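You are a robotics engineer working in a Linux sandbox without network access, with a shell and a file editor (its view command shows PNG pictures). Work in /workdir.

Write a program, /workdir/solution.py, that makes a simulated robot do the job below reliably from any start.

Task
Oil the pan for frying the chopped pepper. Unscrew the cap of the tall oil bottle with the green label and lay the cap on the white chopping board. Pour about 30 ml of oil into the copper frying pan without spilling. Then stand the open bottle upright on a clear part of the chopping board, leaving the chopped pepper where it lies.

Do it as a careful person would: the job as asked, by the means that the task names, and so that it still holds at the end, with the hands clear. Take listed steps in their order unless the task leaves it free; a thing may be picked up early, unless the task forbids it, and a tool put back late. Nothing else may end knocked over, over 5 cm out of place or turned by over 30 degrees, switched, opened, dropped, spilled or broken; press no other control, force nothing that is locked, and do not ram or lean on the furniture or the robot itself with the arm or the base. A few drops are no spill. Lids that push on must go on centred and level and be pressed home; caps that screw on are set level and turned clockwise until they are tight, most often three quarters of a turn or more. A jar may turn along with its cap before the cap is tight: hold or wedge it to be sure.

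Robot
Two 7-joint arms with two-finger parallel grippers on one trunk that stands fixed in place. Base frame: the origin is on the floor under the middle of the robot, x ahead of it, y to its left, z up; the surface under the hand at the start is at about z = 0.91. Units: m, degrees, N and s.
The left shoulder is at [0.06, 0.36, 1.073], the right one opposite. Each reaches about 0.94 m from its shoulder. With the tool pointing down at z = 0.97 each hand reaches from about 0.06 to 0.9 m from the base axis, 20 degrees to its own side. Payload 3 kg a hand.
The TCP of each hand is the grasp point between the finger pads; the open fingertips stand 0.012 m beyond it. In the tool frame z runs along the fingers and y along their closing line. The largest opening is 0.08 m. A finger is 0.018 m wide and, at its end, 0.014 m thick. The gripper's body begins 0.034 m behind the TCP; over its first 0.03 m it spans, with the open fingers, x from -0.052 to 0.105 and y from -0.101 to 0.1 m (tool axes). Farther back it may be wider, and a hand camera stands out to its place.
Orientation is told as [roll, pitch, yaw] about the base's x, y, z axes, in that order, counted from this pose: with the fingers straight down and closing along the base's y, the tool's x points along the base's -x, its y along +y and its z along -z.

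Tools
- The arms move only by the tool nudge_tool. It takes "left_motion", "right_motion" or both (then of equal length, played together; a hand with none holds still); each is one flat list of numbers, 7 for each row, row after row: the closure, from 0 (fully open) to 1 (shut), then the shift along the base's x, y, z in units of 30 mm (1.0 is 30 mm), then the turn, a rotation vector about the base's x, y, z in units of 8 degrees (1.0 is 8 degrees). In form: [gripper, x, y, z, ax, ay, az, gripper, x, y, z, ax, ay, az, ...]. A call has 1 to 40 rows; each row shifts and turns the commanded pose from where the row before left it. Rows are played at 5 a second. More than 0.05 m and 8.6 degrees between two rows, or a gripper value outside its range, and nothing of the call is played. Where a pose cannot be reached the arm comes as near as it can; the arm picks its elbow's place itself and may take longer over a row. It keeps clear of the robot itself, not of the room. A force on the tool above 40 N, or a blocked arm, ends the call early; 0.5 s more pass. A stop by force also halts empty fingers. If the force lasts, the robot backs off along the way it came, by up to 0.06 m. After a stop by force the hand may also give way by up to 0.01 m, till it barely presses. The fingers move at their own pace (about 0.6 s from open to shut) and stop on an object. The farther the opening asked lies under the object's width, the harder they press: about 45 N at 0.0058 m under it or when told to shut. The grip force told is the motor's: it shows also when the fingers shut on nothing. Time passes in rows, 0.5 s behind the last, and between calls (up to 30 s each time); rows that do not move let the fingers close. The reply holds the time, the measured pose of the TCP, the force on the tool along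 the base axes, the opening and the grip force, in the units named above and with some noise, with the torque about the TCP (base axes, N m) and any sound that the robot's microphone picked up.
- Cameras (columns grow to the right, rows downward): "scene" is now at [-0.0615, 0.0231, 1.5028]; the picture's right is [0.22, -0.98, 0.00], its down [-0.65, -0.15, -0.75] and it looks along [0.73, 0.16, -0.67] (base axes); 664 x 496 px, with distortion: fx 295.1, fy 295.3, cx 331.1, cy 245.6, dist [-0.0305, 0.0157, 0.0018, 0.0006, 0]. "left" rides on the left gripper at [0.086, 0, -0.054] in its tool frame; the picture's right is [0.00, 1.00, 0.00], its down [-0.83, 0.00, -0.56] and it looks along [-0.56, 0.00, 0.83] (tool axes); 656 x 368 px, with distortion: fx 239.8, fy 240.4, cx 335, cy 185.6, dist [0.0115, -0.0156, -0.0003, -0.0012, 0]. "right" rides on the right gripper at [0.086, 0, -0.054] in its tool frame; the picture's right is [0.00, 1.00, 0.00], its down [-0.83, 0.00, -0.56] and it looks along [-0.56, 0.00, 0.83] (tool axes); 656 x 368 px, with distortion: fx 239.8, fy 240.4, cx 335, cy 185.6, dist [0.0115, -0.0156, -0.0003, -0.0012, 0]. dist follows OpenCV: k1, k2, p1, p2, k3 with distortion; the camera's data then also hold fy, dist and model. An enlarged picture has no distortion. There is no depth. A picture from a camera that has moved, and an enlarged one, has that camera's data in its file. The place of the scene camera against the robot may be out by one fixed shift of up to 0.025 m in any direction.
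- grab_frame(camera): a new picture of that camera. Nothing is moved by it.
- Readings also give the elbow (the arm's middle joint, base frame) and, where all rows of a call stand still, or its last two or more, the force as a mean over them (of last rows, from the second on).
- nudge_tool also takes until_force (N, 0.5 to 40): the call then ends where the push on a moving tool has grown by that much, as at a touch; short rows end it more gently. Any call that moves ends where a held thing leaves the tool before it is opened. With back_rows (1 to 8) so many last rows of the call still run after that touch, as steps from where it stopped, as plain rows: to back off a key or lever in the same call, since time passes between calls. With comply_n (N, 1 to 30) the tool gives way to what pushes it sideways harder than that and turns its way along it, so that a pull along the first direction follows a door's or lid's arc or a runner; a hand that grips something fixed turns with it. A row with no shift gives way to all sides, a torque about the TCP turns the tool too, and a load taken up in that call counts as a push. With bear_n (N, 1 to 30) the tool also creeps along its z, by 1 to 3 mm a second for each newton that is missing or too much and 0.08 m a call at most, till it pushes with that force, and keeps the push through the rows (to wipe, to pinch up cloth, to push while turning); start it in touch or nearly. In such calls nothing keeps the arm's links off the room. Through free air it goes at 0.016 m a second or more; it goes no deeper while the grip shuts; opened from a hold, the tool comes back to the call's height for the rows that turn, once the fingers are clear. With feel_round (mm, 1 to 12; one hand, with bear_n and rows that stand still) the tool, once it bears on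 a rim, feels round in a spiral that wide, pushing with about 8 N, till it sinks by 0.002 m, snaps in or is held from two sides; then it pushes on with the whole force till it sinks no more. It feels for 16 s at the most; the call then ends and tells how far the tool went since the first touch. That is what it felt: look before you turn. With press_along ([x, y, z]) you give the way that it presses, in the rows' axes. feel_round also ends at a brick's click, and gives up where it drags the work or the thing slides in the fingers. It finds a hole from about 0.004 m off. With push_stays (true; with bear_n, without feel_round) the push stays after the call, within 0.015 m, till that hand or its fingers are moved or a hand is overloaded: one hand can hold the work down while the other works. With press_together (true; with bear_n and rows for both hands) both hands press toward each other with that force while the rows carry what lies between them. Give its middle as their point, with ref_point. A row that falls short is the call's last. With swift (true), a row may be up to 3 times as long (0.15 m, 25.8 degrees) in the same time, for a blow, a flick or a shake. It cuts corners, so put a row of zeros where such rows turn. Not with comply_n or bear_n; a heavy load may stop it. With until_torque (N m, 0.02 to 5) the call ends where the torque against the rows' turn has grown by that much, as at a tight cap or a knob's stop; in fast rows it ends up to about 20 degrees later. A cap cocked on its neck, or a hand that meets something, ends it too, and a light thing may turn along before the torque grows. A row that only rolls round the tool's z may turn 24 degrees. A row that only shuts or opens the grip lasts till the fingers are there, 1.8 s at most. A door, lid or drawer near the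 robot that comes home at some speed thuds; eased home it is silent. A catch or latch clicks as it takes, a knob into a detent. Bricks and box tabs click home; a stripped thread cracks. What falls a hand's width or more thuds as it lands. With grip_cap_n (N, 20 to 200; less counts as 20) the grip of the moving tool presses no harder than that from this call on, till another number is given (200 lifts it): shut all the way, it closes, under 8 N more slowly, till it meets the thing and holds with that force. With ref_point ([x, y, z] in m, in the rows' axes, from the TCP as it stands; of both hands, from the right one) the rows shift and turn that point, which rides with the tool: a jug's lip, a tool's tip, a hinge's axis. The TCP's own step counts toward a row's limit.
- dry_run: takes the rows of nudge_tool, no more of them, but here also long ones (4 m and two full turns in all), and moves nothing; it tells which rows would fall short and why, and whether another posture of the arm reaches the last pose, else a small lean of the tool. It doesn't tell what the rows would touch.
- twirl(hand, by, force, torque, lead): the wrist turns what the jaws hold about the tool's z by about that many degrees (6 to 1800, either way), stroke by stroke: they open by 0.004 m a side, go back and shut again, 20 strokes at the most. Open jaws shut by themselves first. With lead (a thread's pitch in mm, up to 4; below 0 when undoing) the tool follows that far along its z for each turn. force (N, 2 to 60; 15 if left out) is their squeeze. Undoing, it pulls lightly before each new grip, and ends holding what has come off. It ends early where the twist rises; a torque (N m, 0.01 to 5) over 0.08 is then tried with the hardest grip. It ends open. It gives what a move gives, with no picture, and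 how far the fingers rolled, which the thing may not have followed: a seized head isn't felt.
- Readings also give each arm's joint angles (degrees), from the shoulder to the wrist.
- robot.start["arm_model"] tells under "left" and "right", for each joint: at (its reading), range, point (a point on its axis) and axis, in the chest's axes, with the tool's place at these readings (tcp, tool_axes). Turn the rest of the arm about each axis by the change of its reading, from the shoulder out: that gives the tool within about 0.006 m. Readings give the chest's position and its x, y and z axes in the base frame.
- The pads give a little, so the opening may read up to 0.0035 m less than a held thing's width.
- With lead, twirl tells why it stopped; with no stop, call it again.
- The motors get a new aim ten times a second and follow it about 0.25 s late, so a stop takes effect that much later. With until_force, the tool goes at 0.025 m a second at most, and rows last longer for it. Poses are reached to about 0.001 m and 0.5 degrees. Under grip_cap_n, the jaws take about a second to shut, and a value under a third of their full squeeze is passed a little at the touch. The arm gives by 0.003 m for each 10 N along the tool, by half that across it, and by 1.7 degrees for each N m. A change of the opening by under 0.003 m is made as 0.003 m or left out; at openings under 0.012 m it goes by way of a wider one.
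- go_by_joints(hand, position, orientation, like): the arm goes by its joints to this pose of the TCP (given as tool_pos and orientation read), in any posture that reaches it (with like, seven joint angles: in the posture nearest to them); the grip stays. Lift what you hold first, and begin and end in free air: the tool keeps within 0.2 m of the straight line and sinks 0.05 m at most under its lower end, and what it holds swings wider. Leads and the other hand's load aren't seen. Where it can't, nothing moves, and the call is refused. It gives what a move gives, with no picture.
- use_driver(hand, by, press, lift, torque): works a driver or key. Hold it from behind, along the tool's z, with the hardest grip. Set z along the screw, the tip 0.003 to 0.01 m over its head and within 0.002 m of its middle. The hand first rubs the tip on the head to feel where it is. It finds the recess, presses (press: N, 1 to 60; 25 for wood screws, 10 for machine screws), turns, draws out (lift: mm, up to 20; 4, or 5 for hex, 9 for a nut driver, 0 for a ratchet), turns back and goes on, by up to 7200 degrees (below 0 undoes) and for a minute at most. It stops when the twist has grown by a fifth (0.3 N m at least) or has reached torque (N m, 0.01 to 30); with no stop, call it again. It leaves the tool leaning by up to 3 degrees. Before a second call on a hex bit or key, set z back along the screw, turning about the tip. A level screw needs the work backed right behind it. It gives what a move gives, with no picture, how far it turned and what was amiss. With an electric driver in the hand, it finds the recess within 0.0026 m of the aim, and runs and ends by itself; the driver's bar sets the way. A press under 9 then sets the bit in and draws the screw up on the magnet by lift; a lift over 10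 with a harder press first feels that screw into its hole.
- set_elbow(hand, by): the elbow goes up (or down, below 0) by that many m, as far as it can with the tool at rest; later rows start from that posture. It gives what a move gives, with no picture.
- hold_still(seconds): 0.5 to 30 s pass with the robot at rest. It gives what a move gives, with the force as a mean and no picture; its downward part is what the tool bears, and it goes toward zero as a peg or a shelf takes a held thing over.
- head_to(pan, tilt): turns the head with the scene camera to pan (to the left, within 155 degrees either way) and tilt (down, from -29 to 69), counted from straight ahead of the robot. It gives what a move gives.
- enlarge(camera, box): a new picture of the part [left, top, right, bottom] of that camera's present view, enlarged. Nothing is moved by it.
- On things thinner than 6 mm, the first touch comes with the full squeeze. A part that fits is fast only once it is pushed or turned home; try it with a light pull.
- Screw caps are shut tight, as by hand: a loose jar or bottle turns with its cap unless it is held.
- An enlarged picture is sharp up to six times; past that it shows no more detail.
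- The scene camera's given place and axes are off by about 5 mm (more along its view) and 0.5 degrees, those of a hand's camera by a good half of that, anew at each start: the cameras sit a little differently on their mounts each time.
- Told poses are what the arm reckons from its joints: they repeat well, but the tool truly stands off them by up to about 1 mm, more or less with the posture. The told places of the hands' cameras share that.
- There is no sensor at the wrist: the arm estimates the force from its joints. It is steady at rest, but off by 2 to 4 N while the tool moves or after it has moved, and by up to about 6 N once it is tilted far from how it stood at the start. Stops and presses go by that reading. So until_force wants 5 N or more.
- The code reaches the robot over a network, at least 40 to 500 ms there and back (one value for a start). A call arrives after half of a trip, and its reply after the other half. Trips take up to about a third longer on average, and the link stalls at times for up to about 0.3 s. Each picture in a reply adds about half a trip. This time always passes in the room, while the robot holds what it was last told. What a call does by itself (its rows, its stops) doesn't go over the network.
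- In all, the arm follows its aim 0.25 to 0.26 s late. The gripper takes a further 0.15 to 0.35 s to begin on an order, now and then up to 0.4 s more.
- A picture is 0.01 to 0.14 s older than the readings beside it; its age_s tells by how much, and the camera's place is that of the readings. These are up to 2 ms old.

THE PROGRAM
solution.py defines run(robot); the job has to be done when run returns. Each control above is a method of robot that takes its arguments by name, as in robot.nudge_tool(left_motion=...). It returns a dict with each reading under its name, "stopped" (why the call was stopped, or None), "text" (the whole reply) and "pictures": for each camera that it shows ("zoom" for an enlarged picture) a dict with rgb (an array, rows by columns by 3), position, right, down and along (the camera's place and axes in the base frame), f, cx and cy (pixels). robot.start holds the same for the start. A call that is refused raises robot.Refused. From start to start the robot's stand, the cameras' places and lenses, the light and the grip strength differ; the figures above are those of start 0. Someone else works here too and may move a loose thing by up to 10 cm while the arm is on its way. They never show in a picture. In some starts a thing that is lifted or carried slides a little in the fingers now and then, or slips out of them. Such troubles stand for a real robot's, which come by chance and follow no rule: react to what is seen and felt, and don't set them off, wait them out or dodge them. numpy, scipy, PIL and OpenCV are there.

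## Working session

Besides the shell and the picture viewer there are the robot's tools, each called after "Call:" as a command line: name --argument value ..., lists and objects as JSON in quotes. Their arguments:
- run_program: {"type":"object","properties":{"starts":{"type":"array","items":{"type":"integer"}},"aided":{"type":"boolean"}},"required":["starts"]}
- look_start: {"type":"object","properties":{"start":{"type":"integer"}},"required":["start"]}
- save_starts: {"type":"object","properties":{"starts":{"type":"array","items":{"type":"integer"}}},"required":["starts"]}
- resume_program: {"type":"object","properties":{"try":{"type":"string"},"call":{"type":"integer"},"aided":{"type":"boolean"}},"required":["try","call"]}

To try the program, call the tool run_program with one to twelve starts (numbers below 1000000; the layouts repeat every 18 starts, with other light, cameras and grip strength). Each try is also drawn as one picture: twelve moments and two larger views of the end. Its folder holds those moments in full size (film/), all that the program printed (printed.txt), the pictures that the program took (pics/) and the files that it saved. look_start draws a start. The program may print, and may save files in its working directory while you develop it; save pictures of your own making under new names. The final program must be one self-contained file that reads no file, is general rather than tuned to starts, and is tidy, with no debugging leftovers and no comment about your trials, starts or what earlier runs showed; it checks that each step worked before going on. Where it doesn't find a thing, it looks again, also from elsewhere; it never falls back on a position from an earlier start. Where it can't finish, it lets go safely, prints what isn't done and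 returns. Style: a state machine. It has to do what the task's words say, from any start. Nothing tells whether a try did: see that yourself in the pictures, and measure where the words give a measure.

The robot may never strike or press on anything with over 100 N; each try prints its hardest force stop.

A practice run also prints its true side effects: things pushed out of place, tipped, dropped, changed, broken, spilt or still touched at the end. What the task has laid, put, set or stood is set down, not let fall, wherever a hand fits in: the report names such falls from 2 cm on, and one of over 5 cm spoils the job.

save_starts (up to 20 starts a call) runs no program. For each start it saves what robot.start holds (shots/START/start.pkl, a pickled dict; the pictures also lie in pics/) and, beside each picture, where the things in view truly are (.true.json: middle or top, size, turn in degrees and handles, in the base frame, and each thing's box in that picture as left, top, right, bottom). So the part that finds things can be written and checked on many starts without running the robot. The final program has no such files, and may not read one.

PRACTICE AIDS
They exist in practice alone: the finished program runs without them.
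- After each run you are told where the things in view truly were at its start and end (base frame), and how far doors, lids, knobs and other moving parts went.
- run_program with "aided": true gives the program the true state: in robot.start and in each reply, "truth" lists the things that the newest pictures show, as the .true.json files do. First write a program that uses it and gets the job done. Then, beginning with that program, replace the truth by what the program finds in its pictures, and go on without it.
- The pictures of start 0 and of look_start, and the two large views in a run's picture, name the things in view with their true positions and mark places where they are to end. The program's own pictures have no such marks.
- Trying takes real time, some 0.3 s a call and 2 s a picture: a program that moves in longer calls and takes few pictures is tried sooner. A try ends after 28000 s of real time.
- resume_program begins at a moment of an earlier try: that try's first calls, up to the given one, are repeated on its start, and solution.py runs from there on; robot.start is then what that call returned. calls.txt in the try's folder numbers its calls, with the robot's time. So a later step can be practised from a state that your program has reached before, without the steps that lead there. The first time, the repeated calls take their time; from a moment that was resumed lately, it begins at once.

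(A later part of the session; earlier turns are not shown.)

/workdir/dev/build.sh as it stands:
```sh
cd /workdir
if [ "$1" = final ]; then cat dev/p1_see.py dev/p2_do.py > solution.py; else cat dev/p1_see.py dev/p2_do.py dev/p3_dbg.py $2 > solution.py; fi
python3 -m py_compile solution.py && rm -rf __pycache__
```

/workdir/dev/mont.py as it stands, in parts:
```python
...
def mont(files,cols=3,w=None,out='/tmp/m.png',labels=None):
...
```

Call:
run_program --starts '[4,0,10,5,7,2]' --aided true

```text
start 4: the program ran to its end; ended at 231 s after 118 calls; force stops 0; side effects: oil is still touched; picture: runs/050_start4/film.png
truly, at the start (base frame, m): olive oil bottle middle [0.525, -0.1, 1.054], turned -90.0 degrees; frying pan middle [0.505, 0.397, 0.953], turned -90.0 degrees; chopping board top [0.81, -0.02, 0.919], turned -88.0 degrees; lid middle [0.525, -0.1, 1.191], turned -90.0 degrees
truly, at the end (base frame, m): olive oil bottle middle [0.469, -0.199, 1.054], turned -90.0 degrees; frying pan middle [0.505, 0.397, 0.953], turned -90.0 degrees; chopping board top [0.81, -0.02, 0.919], turned -88.0 degrees; top drawer unit drawer middle [0.591, -0.07, 0.785], slid to 0.0 (shut 0.0, open 0.475); jalapeno piece middle [0.765, -0.089, 0.922], turned -87.0 degrees; jalapeno piece middle [0.764, -0.084, 0.923], turned -98.0 degrees; jalapeno piece middle [0.756, -0.06, 0.922], turned -85.0 degrees; jalapeno piece middle [0.764, -0.072, 0.922], turned -80.0 degrees; jalapeno piece middle [0.771, -0.078, 0.921], turned -97.0 degrees; jalapeno piece middle [0.765, -0.063, 0.922], turned -87.0 degrees; jalapeno piece middle [0.782, -0.096, 0.921], turned -98.0 degrees; jalapeno piece middle [0.771, -0.062, 0.928], turned -114.0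 degrees; jalapeno piece middle [0.773, -0.068, 0.921], turned -93.0 degrees; jalapeno piece middle [0.774, -0.071, 0.926], turned -83.0 degrees; jalapeno piece middle [0.766, -0.046, 0.928], turned -124.0 degrees; jalapeno piece middle [0.78, -0.078, 0.922], turned -88.0 degrees
truly, parts that move: top drawer unit drawer slides from 0 (shut) to 475 (open) mm: 0 at the start, 0 to 0 on the way, 0 at the end; gas range front left knob turns from 0 (shut) to 160 (open) degrees: 0 at the start, 0 to 0 on the way, 0 at the end; second drawer unit drawer slides from 0 (shut) to 475 (open) mm: 0 at the start, 0 to 0 on the way, 0 at the end
TARGET 0 [ 0.744 -0.099  0.949] foot [ 0.524 -0.099  0.91 ]
LAY_CAP: test.
foot [ 0.469 -0.199  0.91 ] cap [0.719 0.122 0.939]

reached POUR

start 0: the program ran to its end; ended at 230 s after 133 calls; force stops 0; side effects: oil is still touched; picture: runs/050_start0/film.png
truly, at the start (base frame, m): olive oil bottle middle [0.525, -0.15, 1.054], turned -90.0 degrees; frying pan middle [0.505, 0.347, 0.953], turned -90.0 degrees; chopping board top [0.81, -0.07, 0.919], turned -88.0 degrees; lid middle [0.525, -0.15, 1.191], turned -90.0 degrees
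truly, at the end (base frame, m): olive oil bottle middle [0.474, -0.31, 1.054], turned -89.0 degrees; frying pan middle [0.505, 0.347, 0.953], turned -90.0 degrees; chopping board top [0.81, -0.07, 0.919], turned -88.0 degrees; gas range front left knob middle [0.337, -0.553, 0.856], turned to 0.0 degrees (shut 0.0, open 160.0); top drawer unit drawer middle [0.591, -0.12, 0.785], slid to 0.0 (shut 0.0, open 0.475); front left burner cap middle [0.5, -0.648, 0.935], turned -90.0 degrees; jalapeno piece middle [0.765, -0.138, 0.922], turned -91.0 degrees; jalapeno piece middle [0.762, -0.131, 0.923], turned -91.0 degrees; jalapeno piece middle [0.756, -0.118, 0.922], turned -93.0 degrees; jalapeno piece middle [0.756, -0.11, 0.922], turned -85.0 degrees; jalapeno piece middle [0.782, -0.146, 0.921], turned -98.0 degrees; jalapeno piece middle [0.765, -0.113, 0.922], turned -89.0 degrees; jalapeno piece middle [0.774, -0.12, 0.926], turned -82.0 degrees; jalapeno piece middle [0.771, -0.111, 0.928], turned -113.0 degrees; jalapeno piece middle [0.78, -0.128, 0.922], turned -88.0 degrees; jalapeno piece middle [0.766, -0.096, 0.928], turned -124.0 degrees
truly, parts that move: top drawer unit drawer slides from 0 (shut) to 475 (open) mm: 0 at the start, 0 to 0 on the way, 0 at the end; second drawer unit drawer slides from 0 (shut) to 475 (open) mm: 0 at the start, 0 to 0 on the way, 0 at the end; gas range front left knob turns from 0 (shut) to 160 (open) degrees: 0 at the start, 0 to 0 on the way, 0 at the end; gas range back left knob turns from 0 (shut) to 160 (open) degrees: 0 at the start, 0 to 0 on the way, 0 at the end
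TARGET 1 [ 0.604 -0.103  0.949] foot [ 0.494 -0.123  0.91 ]
LAY_CAP: test.
foot [ 0.475 -0.309  0.91 ] cap [0.72  0.072 0.939]

reached POUR

start 10: the program ran to its end; ended at 184 s after 118 calls; force stops 0; side effects: oil is still touched; picture: runs/050_start10/film.png
truly, at the start (base frame, m): olive oil bottle middle [0.525, -0.1, 1.054], turned -90.0 degrees; frying pan middle [0.505, 0.397, 0.953], turned -90.0 degrees; chopping board top [0.81, -0.02, 0.919], turned -88.0 degrees; lid middle [0.525, -0.1, 1.191], turned -90.0 degrees
truly, at the end (base frame, m): olive oil bottle middle [0.484, -0.169, 1.054], turned -90.0 degrees; frying pan middle [0.505, 0.397, 0.953], turned -90.0 degrees; chopping board top [0.81, -0.02, 0.919], turned -88.0 degrees; top drawer unit drawer middle [0.591, -0.07, 0.785], slid to 0.0 (shut 0.0, open 0.475); jalapeno piece middle [0.756, -0.068, 0.922], turned -93.0 degrees; jalapeno piece middle [0.762, -0.081, 0.923], turned -91.0 degrees; jalapeno piece middle [0.765, -0.088, 0.922], turned -91.0 degrees; jalapeno piece middle [0.761, -0.076, 0.921], turned -91.0 degrees; jalapeno piece middle [0.756, -0.06, 0.922], turned -85.0 degrees; jalapeno piece middle [0.765, -0.063, 0.922], turned -89.0 degrees; jalapeno piece middle [0.771, -0.061, 0.928], turned -113.0 degrees; jalapeno piece middle [0.772, -0.068, 0.921], turned -93.0 degrees; jalapeno piece middle [0.774, -0.07, 0.926], turned -82.0 degrees; jalapeno piece middle [0.766, -0.046, 0.928], turned -124.0 degrees; jalapeno piece middle [0.782, -0.096, 0.921], turned -98.0 degrees; jalapeno piece middle [0.767, -0.045, 0.922], turned -90.0 degrees
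truly, parts that move: top drawer unit drawer slides from 0 (shut) to 475 (open) mm: 0 at the start, 0 to 0 on the way, 0 at the end; gas range front left knob turns from 0 (shut) to 160 (open) degrees: 0 at the start, 0 to 0 on the way, 0 at the end; second drawer unit drawer slides from 0 (shut) to 475 (open) mm: 0 at the start, 0 to 0 on the way, 0 at the end
TARGET 2 [0.603 0.02  0.949] foot [ 0.523 -0.1    0.91 ]
LAY_CAP: test.
foot [ 0.485 -0.169  0.91 ] cap [0.724 0.135 0.939]

reached POUR

start 5: the program ran to its end; ended at 222 s after 129 calls; force stops 0; side effects: oil is still touched; picture: runs/050_start5/film.png
truly, at the start (base frame, m): olive oil bottle middle [0.575, -0.15, 1.054], turned -90.0 degrees; frying pan middle [0.555, 0.347, 0.953], turned -90.0 degrees; chopping board top [0.86, -0.07, 0.919], turned -88.0 degrees; lid middle [0.575, -0.15, 1.191], turned -90.0 degrees
truly, at the end (base frame, m): olive oil bottle middle [0.523, -0.18, 1.054], turned -90.0 degrees; frying pan middle [0.555, 0.347, 0.953], turned -90.0 degrees; chopping board top [0.86, -0.07, 0.919], turned -88.0 degrees; top drawer unit drawer middle [0.641, -0.12, 0.785], slid to 0.0 (shut 0.0, open 0.475); jalapeno piece middle [0.806, -0.118, 0.922], turned -93.0 degrees; jalapeno piece middle [0.806, -0.11, 0.922], turned -85.0 degrees; jalapeno piece middle [0.811, -0.126, 0.921], turned -91.0 degrees; jalapeno piece middle [0.812, -0.131, 0.923], turned -91.0 degrees; jalapeno piece middle [0.815, -0.138, 0.922], turned -91.0 degrees; jalapeno piece middle [0.815, -0.113, 0.922], turned -88.0 degrees; jalapeno piece middle [0.816, -0.096, 0.928], turned -124.0 degrees; jalapeno piece middle [0.821, -0.112, 0.928], turned -113.0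 degrees; jalapeno piece middle [0.822, -0.118, 0.921], turned -93.0 degrees; jalapeno piece middle [0.824, -0.12, 0.926], turned -82.0 degrees; jalapeno piece middle [0.817, -0.095, 0.922], turned -90.0 degrees; jalapeno piece middle [0.822, -0.103, 0.926], turned -78.0 degrees
truly, parts that move: top drawer unit drawer slides from 0 (shut) to 475 (open) mm: 0 at the start, 0 to 0 on the way, 0 at the end; second drawer unit drawer slides from 0 (shut) to 475 (open) mm: 0 at the start, 0 to 0 on the way, 0 at the end
TARGET 3 [ 0.793 -0.065  0.949] foot [ 0.523 -0.095  0.91 ]
LAY_CAP: test.
foot [ 0.524 -0.181  0.91 ] cap [0.768 0.07  0.939]

reached POUR

start 7: the program ran to its end; ended at 192 s after 122 calls; force stops 0; side effects: oil is still touched; picture: runs/050_start7/film.png
truly, at the start (base frame, m): olive oil bottle middle [0.525, -0.1, 1.054], turned -90.0 degrees; frying pan middle [0.505, 0.397, 0.953], turned -90.0 degrees; chopping board top [0.81, -0.02, 0.919], turned -88.0 degrees; lid middle [0.525, -0.1, 1.191], turned -90.0 degrees
truly, at the end (base frame, m): olive oil bottle middle [0.478, -0.244, 1.054], turned -89.0 degrees; frying pan middle [0.505, 0.397, 0.953], turned -90.0 degrees; chopping board top [0.81, -0.02, 0.919], turned -88.0 degrees; top drawer unit drawer middle [0.591, -0.07, 0.785], slid to 0.0 (shut 0.0, open 0.475); gas range front left knob middle [0.337, -0.503, 0.856], turned to 0.0 degrees (shut 0.0, open 160.0); jalapeno piece middle [0.765, -0.088, 0.922], turned -91.0 degrees; jalapeno piece middle [0.762, -0.081, 0.923], turned -91.0 degrees; jalapeno piece middle [0.761, -0.076, 0.921], turned -91.0 degrees; jalapeno piece middle [0.756, -0.068, 0.922], turned -93.0 degrees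; jalapeno piece middle [0.756, -0.06, 0.922], turned -85.0 degrees; jalapeno piece middle [0.782, -0.096, 0.921], turned -98.0 degrees; jalapeno piece middle [0.765, -0.063, 0.922], turned -89.0 degrees; jalapeno piece middle [0.772, -0.068, 0.921], turned -93.0 degrees; jalapeno piece middle [0.774, -0.07, 0.926], turned -82.0 degrees; jalapeno piece middle [0.771, -0.061, 0.928], turned -113.0 degrees; jalapeno piece middle [0.78, -0.078, 0.922], turned -88.0 degrees
truly, parts that move: top drawer unit drawer slides from 0 (shut) to 475 (open) mm: 0 at the start, 0 to 0 on the way, 0 at the end; gas range front left knob turns from 0 (shut) to 160 (open) degrees: 0 at the start, 0 to 0 on the way, 0 at the end; second drawer unit drawer slides from 0 (shut) to 475 (open) mm: 0 at the start, 0 to 0 on the way, 0 at the end
TARGET 4 [0.523 0.011 0.949] foot [ 0.523 -0.099  0.91 ]
LAY_CAP: test.
foot [ 0.478 -0.244  0.91 ] cap [0.725 0.125 0.939]

reached POUR

start 2: the program ran to its end; ended at 213 s after 135 calls; force stops 0; side effects: oil is still touched; picture: runs/050_start2/film.png
truly, at the start (base frame, m): olive oil bottle middle [0.575, -0.15, 1.054], turned -90.0 degrees; frying pan middle [0.555, 0.347, 0.953], turned -90.0 degrees; chopping board top [0.86, -0.07, 0.919], turned -88.0 degrees; lid middle [0.575, -0.15, 1.191], turned -90.0 degrees
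truly, at the end (base frame, m): olive oil bottle middle [0.524, -0.276, 1.054], turned -90.0 degrees; frying pan middle [0.555, 0.347, 0.953], turned -90.0 degrees; chopping board top [0.86, -0.07, 0.919], turned -88.0 degrees; top drawer unit drawer middle [0.641, -0.119, 0.785], slid to 0.0 (shut 0.0, open 0.475); jalapeno piece middle [0.815, -0.138, 0.922], turned -91.0 degrees; jalapeno piece middle [0.812, -0.13, 0.923], turned -91.0 degrees; jalapeno piece middle [0.806, -0.118, 0.922], turned -93.0 degrees; jalapeno piece middle [0.811, -0.126, 0.921], turned -91.0 degrees; jalapeno piece middle [0.806, -0.11, 0.922], turned -85.0 degrees; gas range front left knob middle [0.387, -0.553, 0.856], turned to 0.0 degrees (shut 0.0, open 160.0); jalapeno piece middle [0.815, -0.113, 0.922], turned -88.0 degrees; jalapeno piece middle [0.832, -0.145, 0.921], turned -98.0 degrees; jalapeno piece middle [0.822, -0.118, 0.921], turned -93.0 degrees; jalapeno piece middle [0.824, -0.12, 0.926], turned -82.0 degrees; jalapeno piece middle [0.821, -0.111, 0.928], turned -114.0 degrees; jalapeno piece middle [0.83, -0.127, 0.922], turned -88.0 degrees
truly, parts that move: top drawer unit drawer slides from 0 (shut) to 475 (open) mm: 0 at the start, 0 to 0 on the way, 0 at the end; second drawer unit drawer slides from 0 (shut) to 475 (open) mm: 0 at the start, 0 to 0 on the way, 0 at the end; gas range front left knob turns from 0 (shut) to 160 (open) degrees: 0 at the start, 0 to 0 on the way, 0 at the end
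TARGET 5 [ 0.743 -0.143  0.949] foot [ 0.523 -0.093  0.91 ]
LAY_CAP: test.
foot [ 0.524 -0.274  0.91 ] cap [0.768 0.072 0.939]

reached POUR
```

```bash
cd /workdir; sh dev/build.sh final; awk 'length>120{print FILENAME": "FNR": "length}' solution.py; python3 -m pyflakes solution.py 2>/dev/null; grep -n "open(\|pickle\|truth\|DROP\|TODO" solution.py; wc -l solution.py; cp solution.py dev/final_v3.py
```

```text
1065 solution.py
```

Call:
run_program --starts '[3000,3001,3002,3003,3004,3005,3006,3007,3008,3009,3010,3011]'

```text
start 3000: the program ran to its end; ended at 278 s after 266 calls; force stops 0; side effects: none; picture: runs/051_start3000/film.png
truly, at the start (base frame, m): olive oil bottle middle [0.525, -0.15, 1.054], turned -90.0 degrees; frying pan middle [0.505, 0.347, 0.953], turned -90.0 degrees; chopping board top [0.81, -0.07, 0.919], turned -88.0 degrees; lid middle [0.525, -0.15, 1.191], turned -90.0 degrees
truly, at the end (base frame, m): olive oil bottle middle [0.731, -0.02, 1.063], turned -105.0 degrees; frying pan middle [0.505, 0.347, 0.953], turned -90.0 degrees; chopping board top [0.81, -0.07, 0.919], turned -88.0 degrees
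truly, parts that move: top drawer unit drawer slides from 0 (shut) to 475 (open) mm: 0 at the start, 0 to 0 on the way, 0 at the end; second drawer unit drawer slides from 0 (shut) to 475 (open) mm: 0 at the start, 0 to 0 on the way, 0 at the end
UNSCREW_CAP: the bottle is not seen well seated in the fingers.
Done: about 30 ml are in the pan; cap and bottle are on the board.

start 3001: the program ran to its end; ended at 262 s after 237 calls; force stops 0; side effects: none; picture: runs/051_start3001/film.png
truly, at the start (base frame, m): olive oil bottle middle [0.525, -0.1, 1.054], turned -90.0 degrees; frying pan middle [0.505, 0.397, 0.953], turned -90.0 degrees; chopping board top [0.81, -0.02, 0.919], turned -88.0 degrees; lid middle [0.525, -0.1, 1.191], turned -90.0 degrees
truly, at the end (base frame, m): olive oil bottle middle [0.732, 0.029, 1.063], turned -106.0 degrees; frying pan middle [0.505, 0.397, 0.953], turned -90.0 degrees; chopping board top [0.81, -0.02, 0.919], turned -88.0 degrees; front left burner cap middle [0.5, -0.598, 0.935], turned -90.0 degrees
truly, parts that move: top drawer unit drawer slides from 0 (shut) to 475 (open) mm: 0 at the start, 0 to 0 on the way, 0 at the end
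Done: about 30 ml are in the pan; cap and bottle are on the board.

start 3002: the program ran to its end; ended at 361 s after 303 calls; force stops 0; side effects: none; picture: runs/051_start3002/film.png
truly, at the start (base frame, m): olive oil bottle middle [0.575, -0.15, 1.054], turned -90.0 degrees; frying pan middle [0.555, 0.347, 0.953], turned -90.0 degrees; chopping board top [0.86, -0.07, 0.919], turned -88.0 degrees; lid middle [0.575, -0.15, 1.191], turned -90.0 degrees
truly, at the end (base frame, m): olive oil bottle middle [0.778, -0.022, 1.063], turned -105.0 degrees; frying pan middle [0.555, 0.347, 0.953], turned -90.0 degrees; chopping board top [0.86, -0.07, 0.919], turned -88.0 degrees
truly, parts that move: top drawer unit drawer slides from 0 (shut) to 475 (open) mm: 0 at the start, 0 to 0 on the way, 0 at the end; second drawer unit drawer slides from 0 (shut) to 475 (open) mm: 0 at the start, 0 to 0 on the way, 0 at the end
UNSCREW_CAP: the bottle is not seen well seated in the fingers.
LAY_CAP: the left hand was stopped: stopped in row 5 (left hand): the held thing left the tool; the commanded pose is now the measured one.
Done: about 30 ml are in the pan; cap and bottle are on the board.

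start 3003: the program ran to its end; ended at 284 s after 240 calls; force stops 0; side effects: none; picture: runs/051_start3003/film.png
truly, at the start (base frame, m): olive oil bottle middle [0.575, -0.15, 1.054], turned -90.0 degrees; frying pan middle [0.555, 0.347, 0.953], turned -90.0 degrees; chopping board top [0.86, -0.07, 0.919], turned -88.0 degrees; lid middle [0.575, -0.15, 1.191], turned -90.0 degrees
truly, at the end (base frame, m): olive oil bottle middle [0.778, -0.022, 1.063], turned -105.0 degrees; frying pan middle [0.555, 0.347, 0.953], turned -90.0 degrees; chopping board top [0.86, -0.07, 0.919], turned -88.0 degrees
truly, parts that move: top drawer unit drawer slides from 0 (shut) to 475 (open) mm: 0 at the start, 0 to 0 on the way, 0 at the end; second drawer unit drawer slides from 0 (shut) to 475 (open) mm: 0 at the start, 0 to 0 on the way, 0 at the end
Done: about 30 ml are in the pan; cap and bottle are on the board.

start 3004: the program ran to its end; ended at 309 s after 236 calls; force stops 0; side effects: none; picture: runs/051_start3004/film.png
truly, at the start (base frame, m): olive oil bottle middle [0.575, -0.15, 1.054], turned -90.0 degrees; frying pan middle [0.555, 0.347, 0.953], turned -90.0 degrees; chopping board top [0.86, -0.07, 0.919], turned -88.0 degrees; lid middle [0.575, -0.15, 1.191], turned -90.0 degrees
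truly, at the end (base frame, m): olive oil bottle middle [0.778, -0.017, 1.063], turned -107.0 degrees; frying pan middle [0.555, 0.347, 0.953], turned -90.0 degrees; chopping board top [0.86, -0.07, 0.919], turned -88.0 degrees
truly, parts that move: top drawer unit drawer slides from 0 (shut) to 475 (open) mm: 0 at the start, 0 to 0 on the way, 0 at the end; second drawer unit drawer slides from 0 (shut) to 475 (open) mm: 0 at the start, 0 to 0 on the way, 0 at the end
Done: about 30 ml are in the pan; cap and bottle are on the board.

start 3005: the program ran to its end; ended at 286 s after 252 calls; force stops 0; side effects: none; picture: runs/051_start3005/film.png
truly, at the start (base frame, m): olive oil bottle middle [0.575, -0.15, 1.054], turned -90.0 degrees; frying pan middle [0.555, 0.347, 0.953], turned -90.0 degrees; chopping board top [0.86, -0.07, 0.919], turned -88.0 degrees; lid middle [0.575, -0.15, 1.191], turned -90.0 degrees
truly, at the end (base frame, m): olive oil bottle middle [0.778, -0.029, 1.063], turned -106.0 degrees; frying pan middle [0.555, 0.347, 0.953], turned -90.0 degrees; chopping board top [0.86, -0.07, 0.919], turned -88.0 degrees
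truly, parts that move: top drawer unit drawer slides from 0 (shut) to 475 (open) mm: 0 at the start, 0 to 0 on the way, 0 at the end; second drawer unit drawer slides from 0 (shut) to 475 (open) mm: 0 at the start, 0 to 0 on the way, 0 at the end
Done: about 31 ml are in the pan; cap and bottle are on the board.

start 3006: the program ran to its end; ended at 322 s after 281 calls; force stops 0; side effects: none; picture: runs/051_start3006/film.png
truly, at the start (base frame, m): olive oil bottle middle [0.525, -0.15, 1.054], turned -90.0 degrees; frying pan middle [0.505, 0.347, 0.953], turned -90.0 degrees; chopping board top [0.81, -0.07, 0.919], turned -88.0 degrees; lid middle [0.525, -0.15, 1.191], turned -90.0 degrees
truly, at the end (base frame, m): olive oil bottle middle [0.728, -0.013, 1.063], turned -106.0 degrees; frying pan middle [0.505, 0.347, 0.953], turned -90.0 degrees; chopping board top [0.81, -0.07, 0.919], turned -88.0 degrees
truly, parts that move: top drawer unit drawer slides from 0 (shut) to 475 (open) mm: 0 at the start, 0 to 0 on the way, 0 at the end; second drawer unit drawer slides from 0 (shut) to 475 (open) mm: 0 at the start, 0 to 0 on the way, 0 at the end
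STAND_BOTTLE: the bottle is not seen well seated in the fingers.
Done: about 29 ml are in the pan; cap and bottle are on the board.

start 3007: the program ran to its end; ended at 329 s after 223 calls; force stops 0; side effects: none; picture: runs/051_start3007/film.png
truly, at the start (base frame, m): olive oil bottle middle [0.525, -0.1, 1.054], turned -90.0 degrees; frying pan middle [0.505, 0.397, 0.953], turned -90.0 degrees; chopping board top [0.81, -0.02, 0.919], turned -88.0 degrees; lid middle [0.525, -0.1, 1.191], turned -90.0 degrees
truly, at the end (base frame, m): olive oil bottle middle [0.734, 0.03, 1.063], turned -106.0 degrees; frying pan middle [0.505, 0.397, 0.953], turned -90.0 degrees; chopping board top [0.81, -0.02, 0.919], turned -88.0 degrees; front left burner cap middle [0.5, -0.598, 0.935], turned -90.0 degrees
truly, parts that move: top drawer unit drawer slides from 0 (shut) to 475 (open) mm: 0 at the start, 0 to 0 on the way, 0 at the end
Done: about 30 ml are in the pan; cap and bottle are on the board.

start 3008: the program ran to its end; ended at 364 s after 331 calls; force stops 0; side effects: none; picture: runs/051_start3008/film.png
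truly, at the start (base frame, m): olive oil bottle middle [0.575, -0.15, 1.054], turned -90.0 degrees; frying pan middle [0.555, 0.347, 0.953], turned -90.0 degrees; chopping board top [0.86, -0.07, 0.919], turned -88.0 degrees; lid middle [0.575, -0.15, 1.191], turned -90.0 degrees
truly, at the end (base frame, m): olive oil bottle middle [0.783, -0.012, 1.063], turned -106.0 degrees; frying pan middle [0.555, 0.347, 0.953], turned -90.0 degrees; chopping board top [0.86, -0.07, 0.919], turned -88.0 degrees
truly, parts that move: top drawer unit drawer slides from 0 (shut) to 475 (open) mm: 0 at the start, 0 to 0 on the way, 0 at the end; second drawer unit drawer slides from 0 (shut) to 475 (open) mm: 0 at the start, 0 to 0 on the way, 0 at the end
UNSCREW_CAP: the bottle is not seen well seated in the fingers.
STAND_BOTTLE: the bottle is not seen well seated in the fingers.
Done: about 30 ml are in the pan; cap and bottle are on the board.

start 3009: the program ran to its end; ended at 279 s after 266 calls; force stops 0; side effects: none; picture: runs/051_start3009/film.png
truly, at the start (base frame, m): olive oil bottle middle [0.525, -0.15, 1.054], turned -90.0 degrees; frying pan middle [0.505, 0.347, 0.953], turned -90.0 degrees; chopping board top [0.81, -0.07, 0.919], turned -88.0 degrees; lid middle [0.525, -0.15, 1.191], turned -90.0 degrees
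truly, at the end (base frame, m): olive oil bottle middle [0.733, -0.017, 1.063], turned -106.0 degrees; frying pan middle [0.505, 0.347, 0.953], turned -90.0 degrees; chopping board top [0.81, -0.07, 0.919], turned -88.0 degrees
truly, parts that move: top drawer unit drawer slides from 0 (shut) to 475 (open) mm: 0 at the start, 0 to 0 on the way, 0 at the end; second drawer unit drawer slides from 0 (shut) to 475 (open) mm: 0 at the start, 0 to 0 on the way, 0 at the end
Done: about 33 ml are in the pan; cap and bottle are on the board.

start 3010: the program ran to its end; ended at 328 s after 246 calls; force stops 0; side effects: none; picture: runs/051_start3010/film.png
truly, at the start (base frame, m): olive oil bottle middle [0.525, -0.1, 1.054], turned -90.0 degrees; frying pan middle [0.505, 0.397, 0.953], turned -90.0 degrees; chopping board top [0.81, -0.02, 0.919], turned -88.0 degrees; lid middle [0.525, -0.1, 1.191], turned -90.0 degrees
truly, at the end (base frame, m): olive oil bottle middle [0.73, 0.037, 1.063], turned -106.0 degrees; frying pan middle [0.505, 0.397, 0.953], turned -90.0 degrees; chopping board top [0.81, -0.02, 0.919], turned -88.0 degrees; front left burner cap middle [0.5, -0.598, 0.935], turned -90.0 degrees
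truly, parts that move: top drawer unit drawer slides from 0 (shut) to 475 (open) mm: 0 at the start, 0 to 0 on the way, 0 at the end
POUR: the bottle is not seen well seated in the fingers.
Done: about 31 ml are in the pan; cap and bottle are on the board.

start 3011: the program ran to its end; ended at 373 s after 240 calls; force stops 0; side effects: none; picture: runs/051_start3011/film.png
truly, at the start (base frame, m): olive oil bottle middle [0.575, -0.15, 1.054], turned -90.0 degrees; frying pan middle [0.555, 0.347, 0.953], turned -90.0 degrees; chopping board top [0.86, -0.07, 0.919], turned -88.0 degrees; lid middle [0.575, -0.15, 1.191], turned -90.0 degrees
truly, at the end (base frame, m): olive oil bottle middle [0.779, -0.018, 1.063], turned -105.0 degrees; frying pan middle [0.555, 0.347, 0.953], turned -90.0 degrees; chopping board top [0.86, -0.07, 0.919], turned -88.0 degrees
truly, parts that move: top drawer unit drawer slides from 0 (shut) to 475 (open) mm: 0 at the start, 0 to 0 on the way, 0 at the end; second drawer unit drawer slides from 0 (shut) to 475 (open) mm: 0 at the start, 0 to 0 on the way, 0 at the end
Done: about 29 ml are in the pan; cap and bottle are on the board.
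```

```bash
cd /workdir; ls runs/051_start3002 runs/051_start3002/film; ls runs/051_start3002/pics | tail -12; python3 -c "
from PIL import Image; print(Image.open('runs/051_start3002/film.png').size)"
```

```text
runs/051_start3002:
calls.txt
film
film.png
pics
printed.txt
solution.py

runs/051_start3002/film:
00_0s.png
01_18s.png
02_30s.png
03_50s.png
04_68s.png
05_119s.png
06_150s.png
07_179s.png
08_214s.png
09_251s.png
10_316s.png
11_361s.png
317_zoom.json
317_zoom.png
318_left.json
318_left.png
320_zoom.json
320_zoom.png
322_zoom.json
322_zoom.png
331_left.json
331_left.png
333_zoom.json
333_zoom.png
(1280, 1000)
```

View /workdir/runs/051_start3002/film.png

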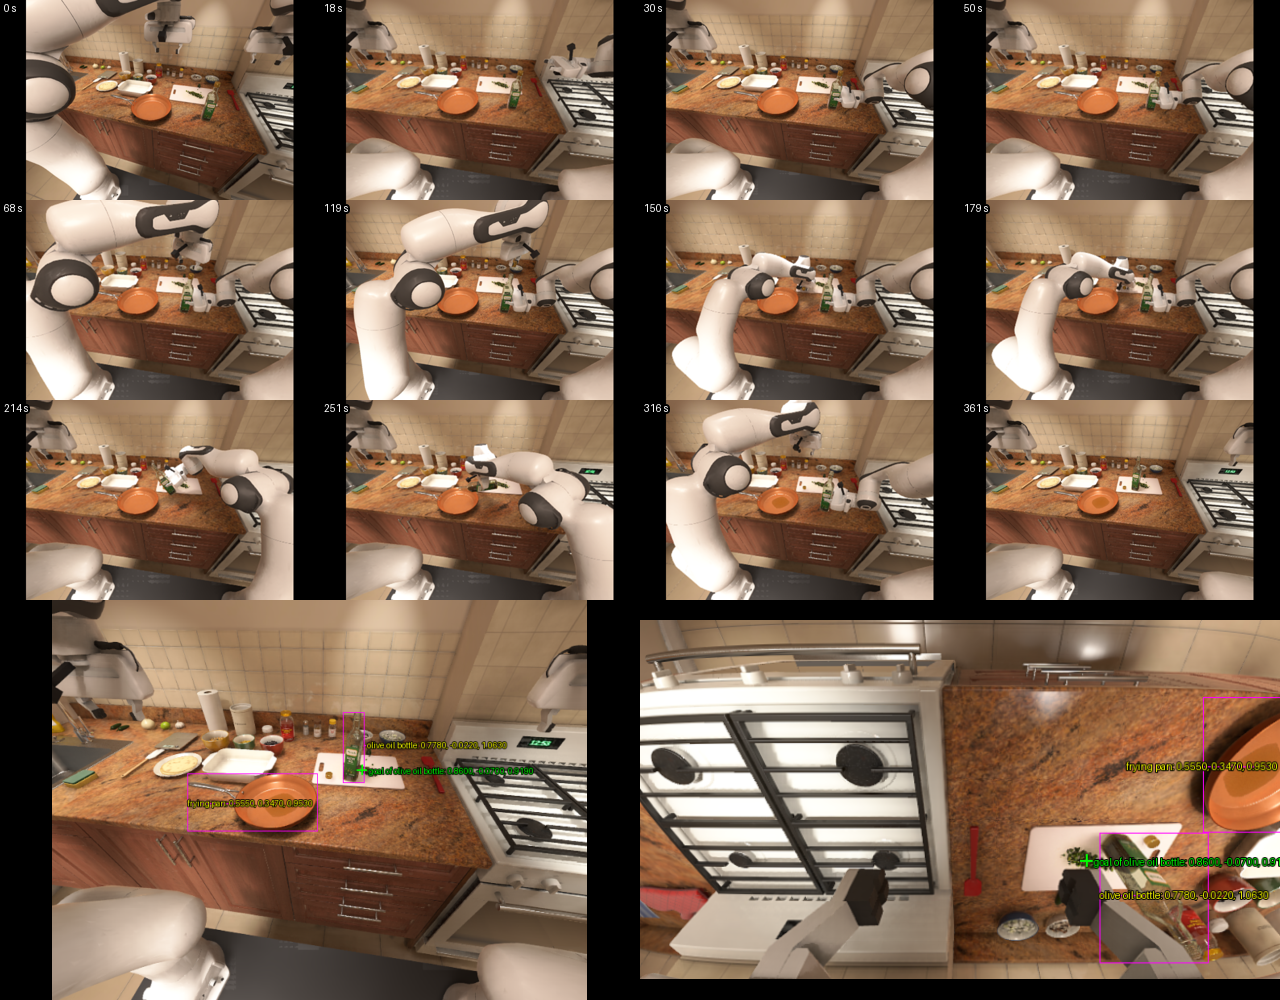

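```bash
cd /workdir; python3 - <<'E'
import sys,glob,json,numpy as np
sys.path.insert(0,'dev'); from mont import mont
from PIL import Image
import importlib.util
sp=importlib.util.spec_from_file_location('s','dev/final_v3.py'); S=importlib.util.module_from_spec(sp); sp.loader.exec_module(S)
ims=[];labs=[];pans=[]
for s in range(3000,3012):
    d=f'runs/051_start{s}'
    f=sorted(glob.glob(d+'/pics/*_left.png'))[-1]
    im=Image.open(f).convert('RGB'); ims.append(np.array(im.crop((130,0,560,330)))); labs.append(str(s))
    f=sorted(glob.glob(d+'/film/*.png'))[-1]
    im=Image.open(f).convert('RGB'); pans.append(np.array(im.crop((190,130,500,310)).resize((465,270),Image.LANCZOS)))
mont(ims,4,None,'/tmp/m.png',labs); mont(pans,3,None,'/tmp/m2.png',labs)
E
rm -rf dev/__pycache__
```

```text
(no output)
```

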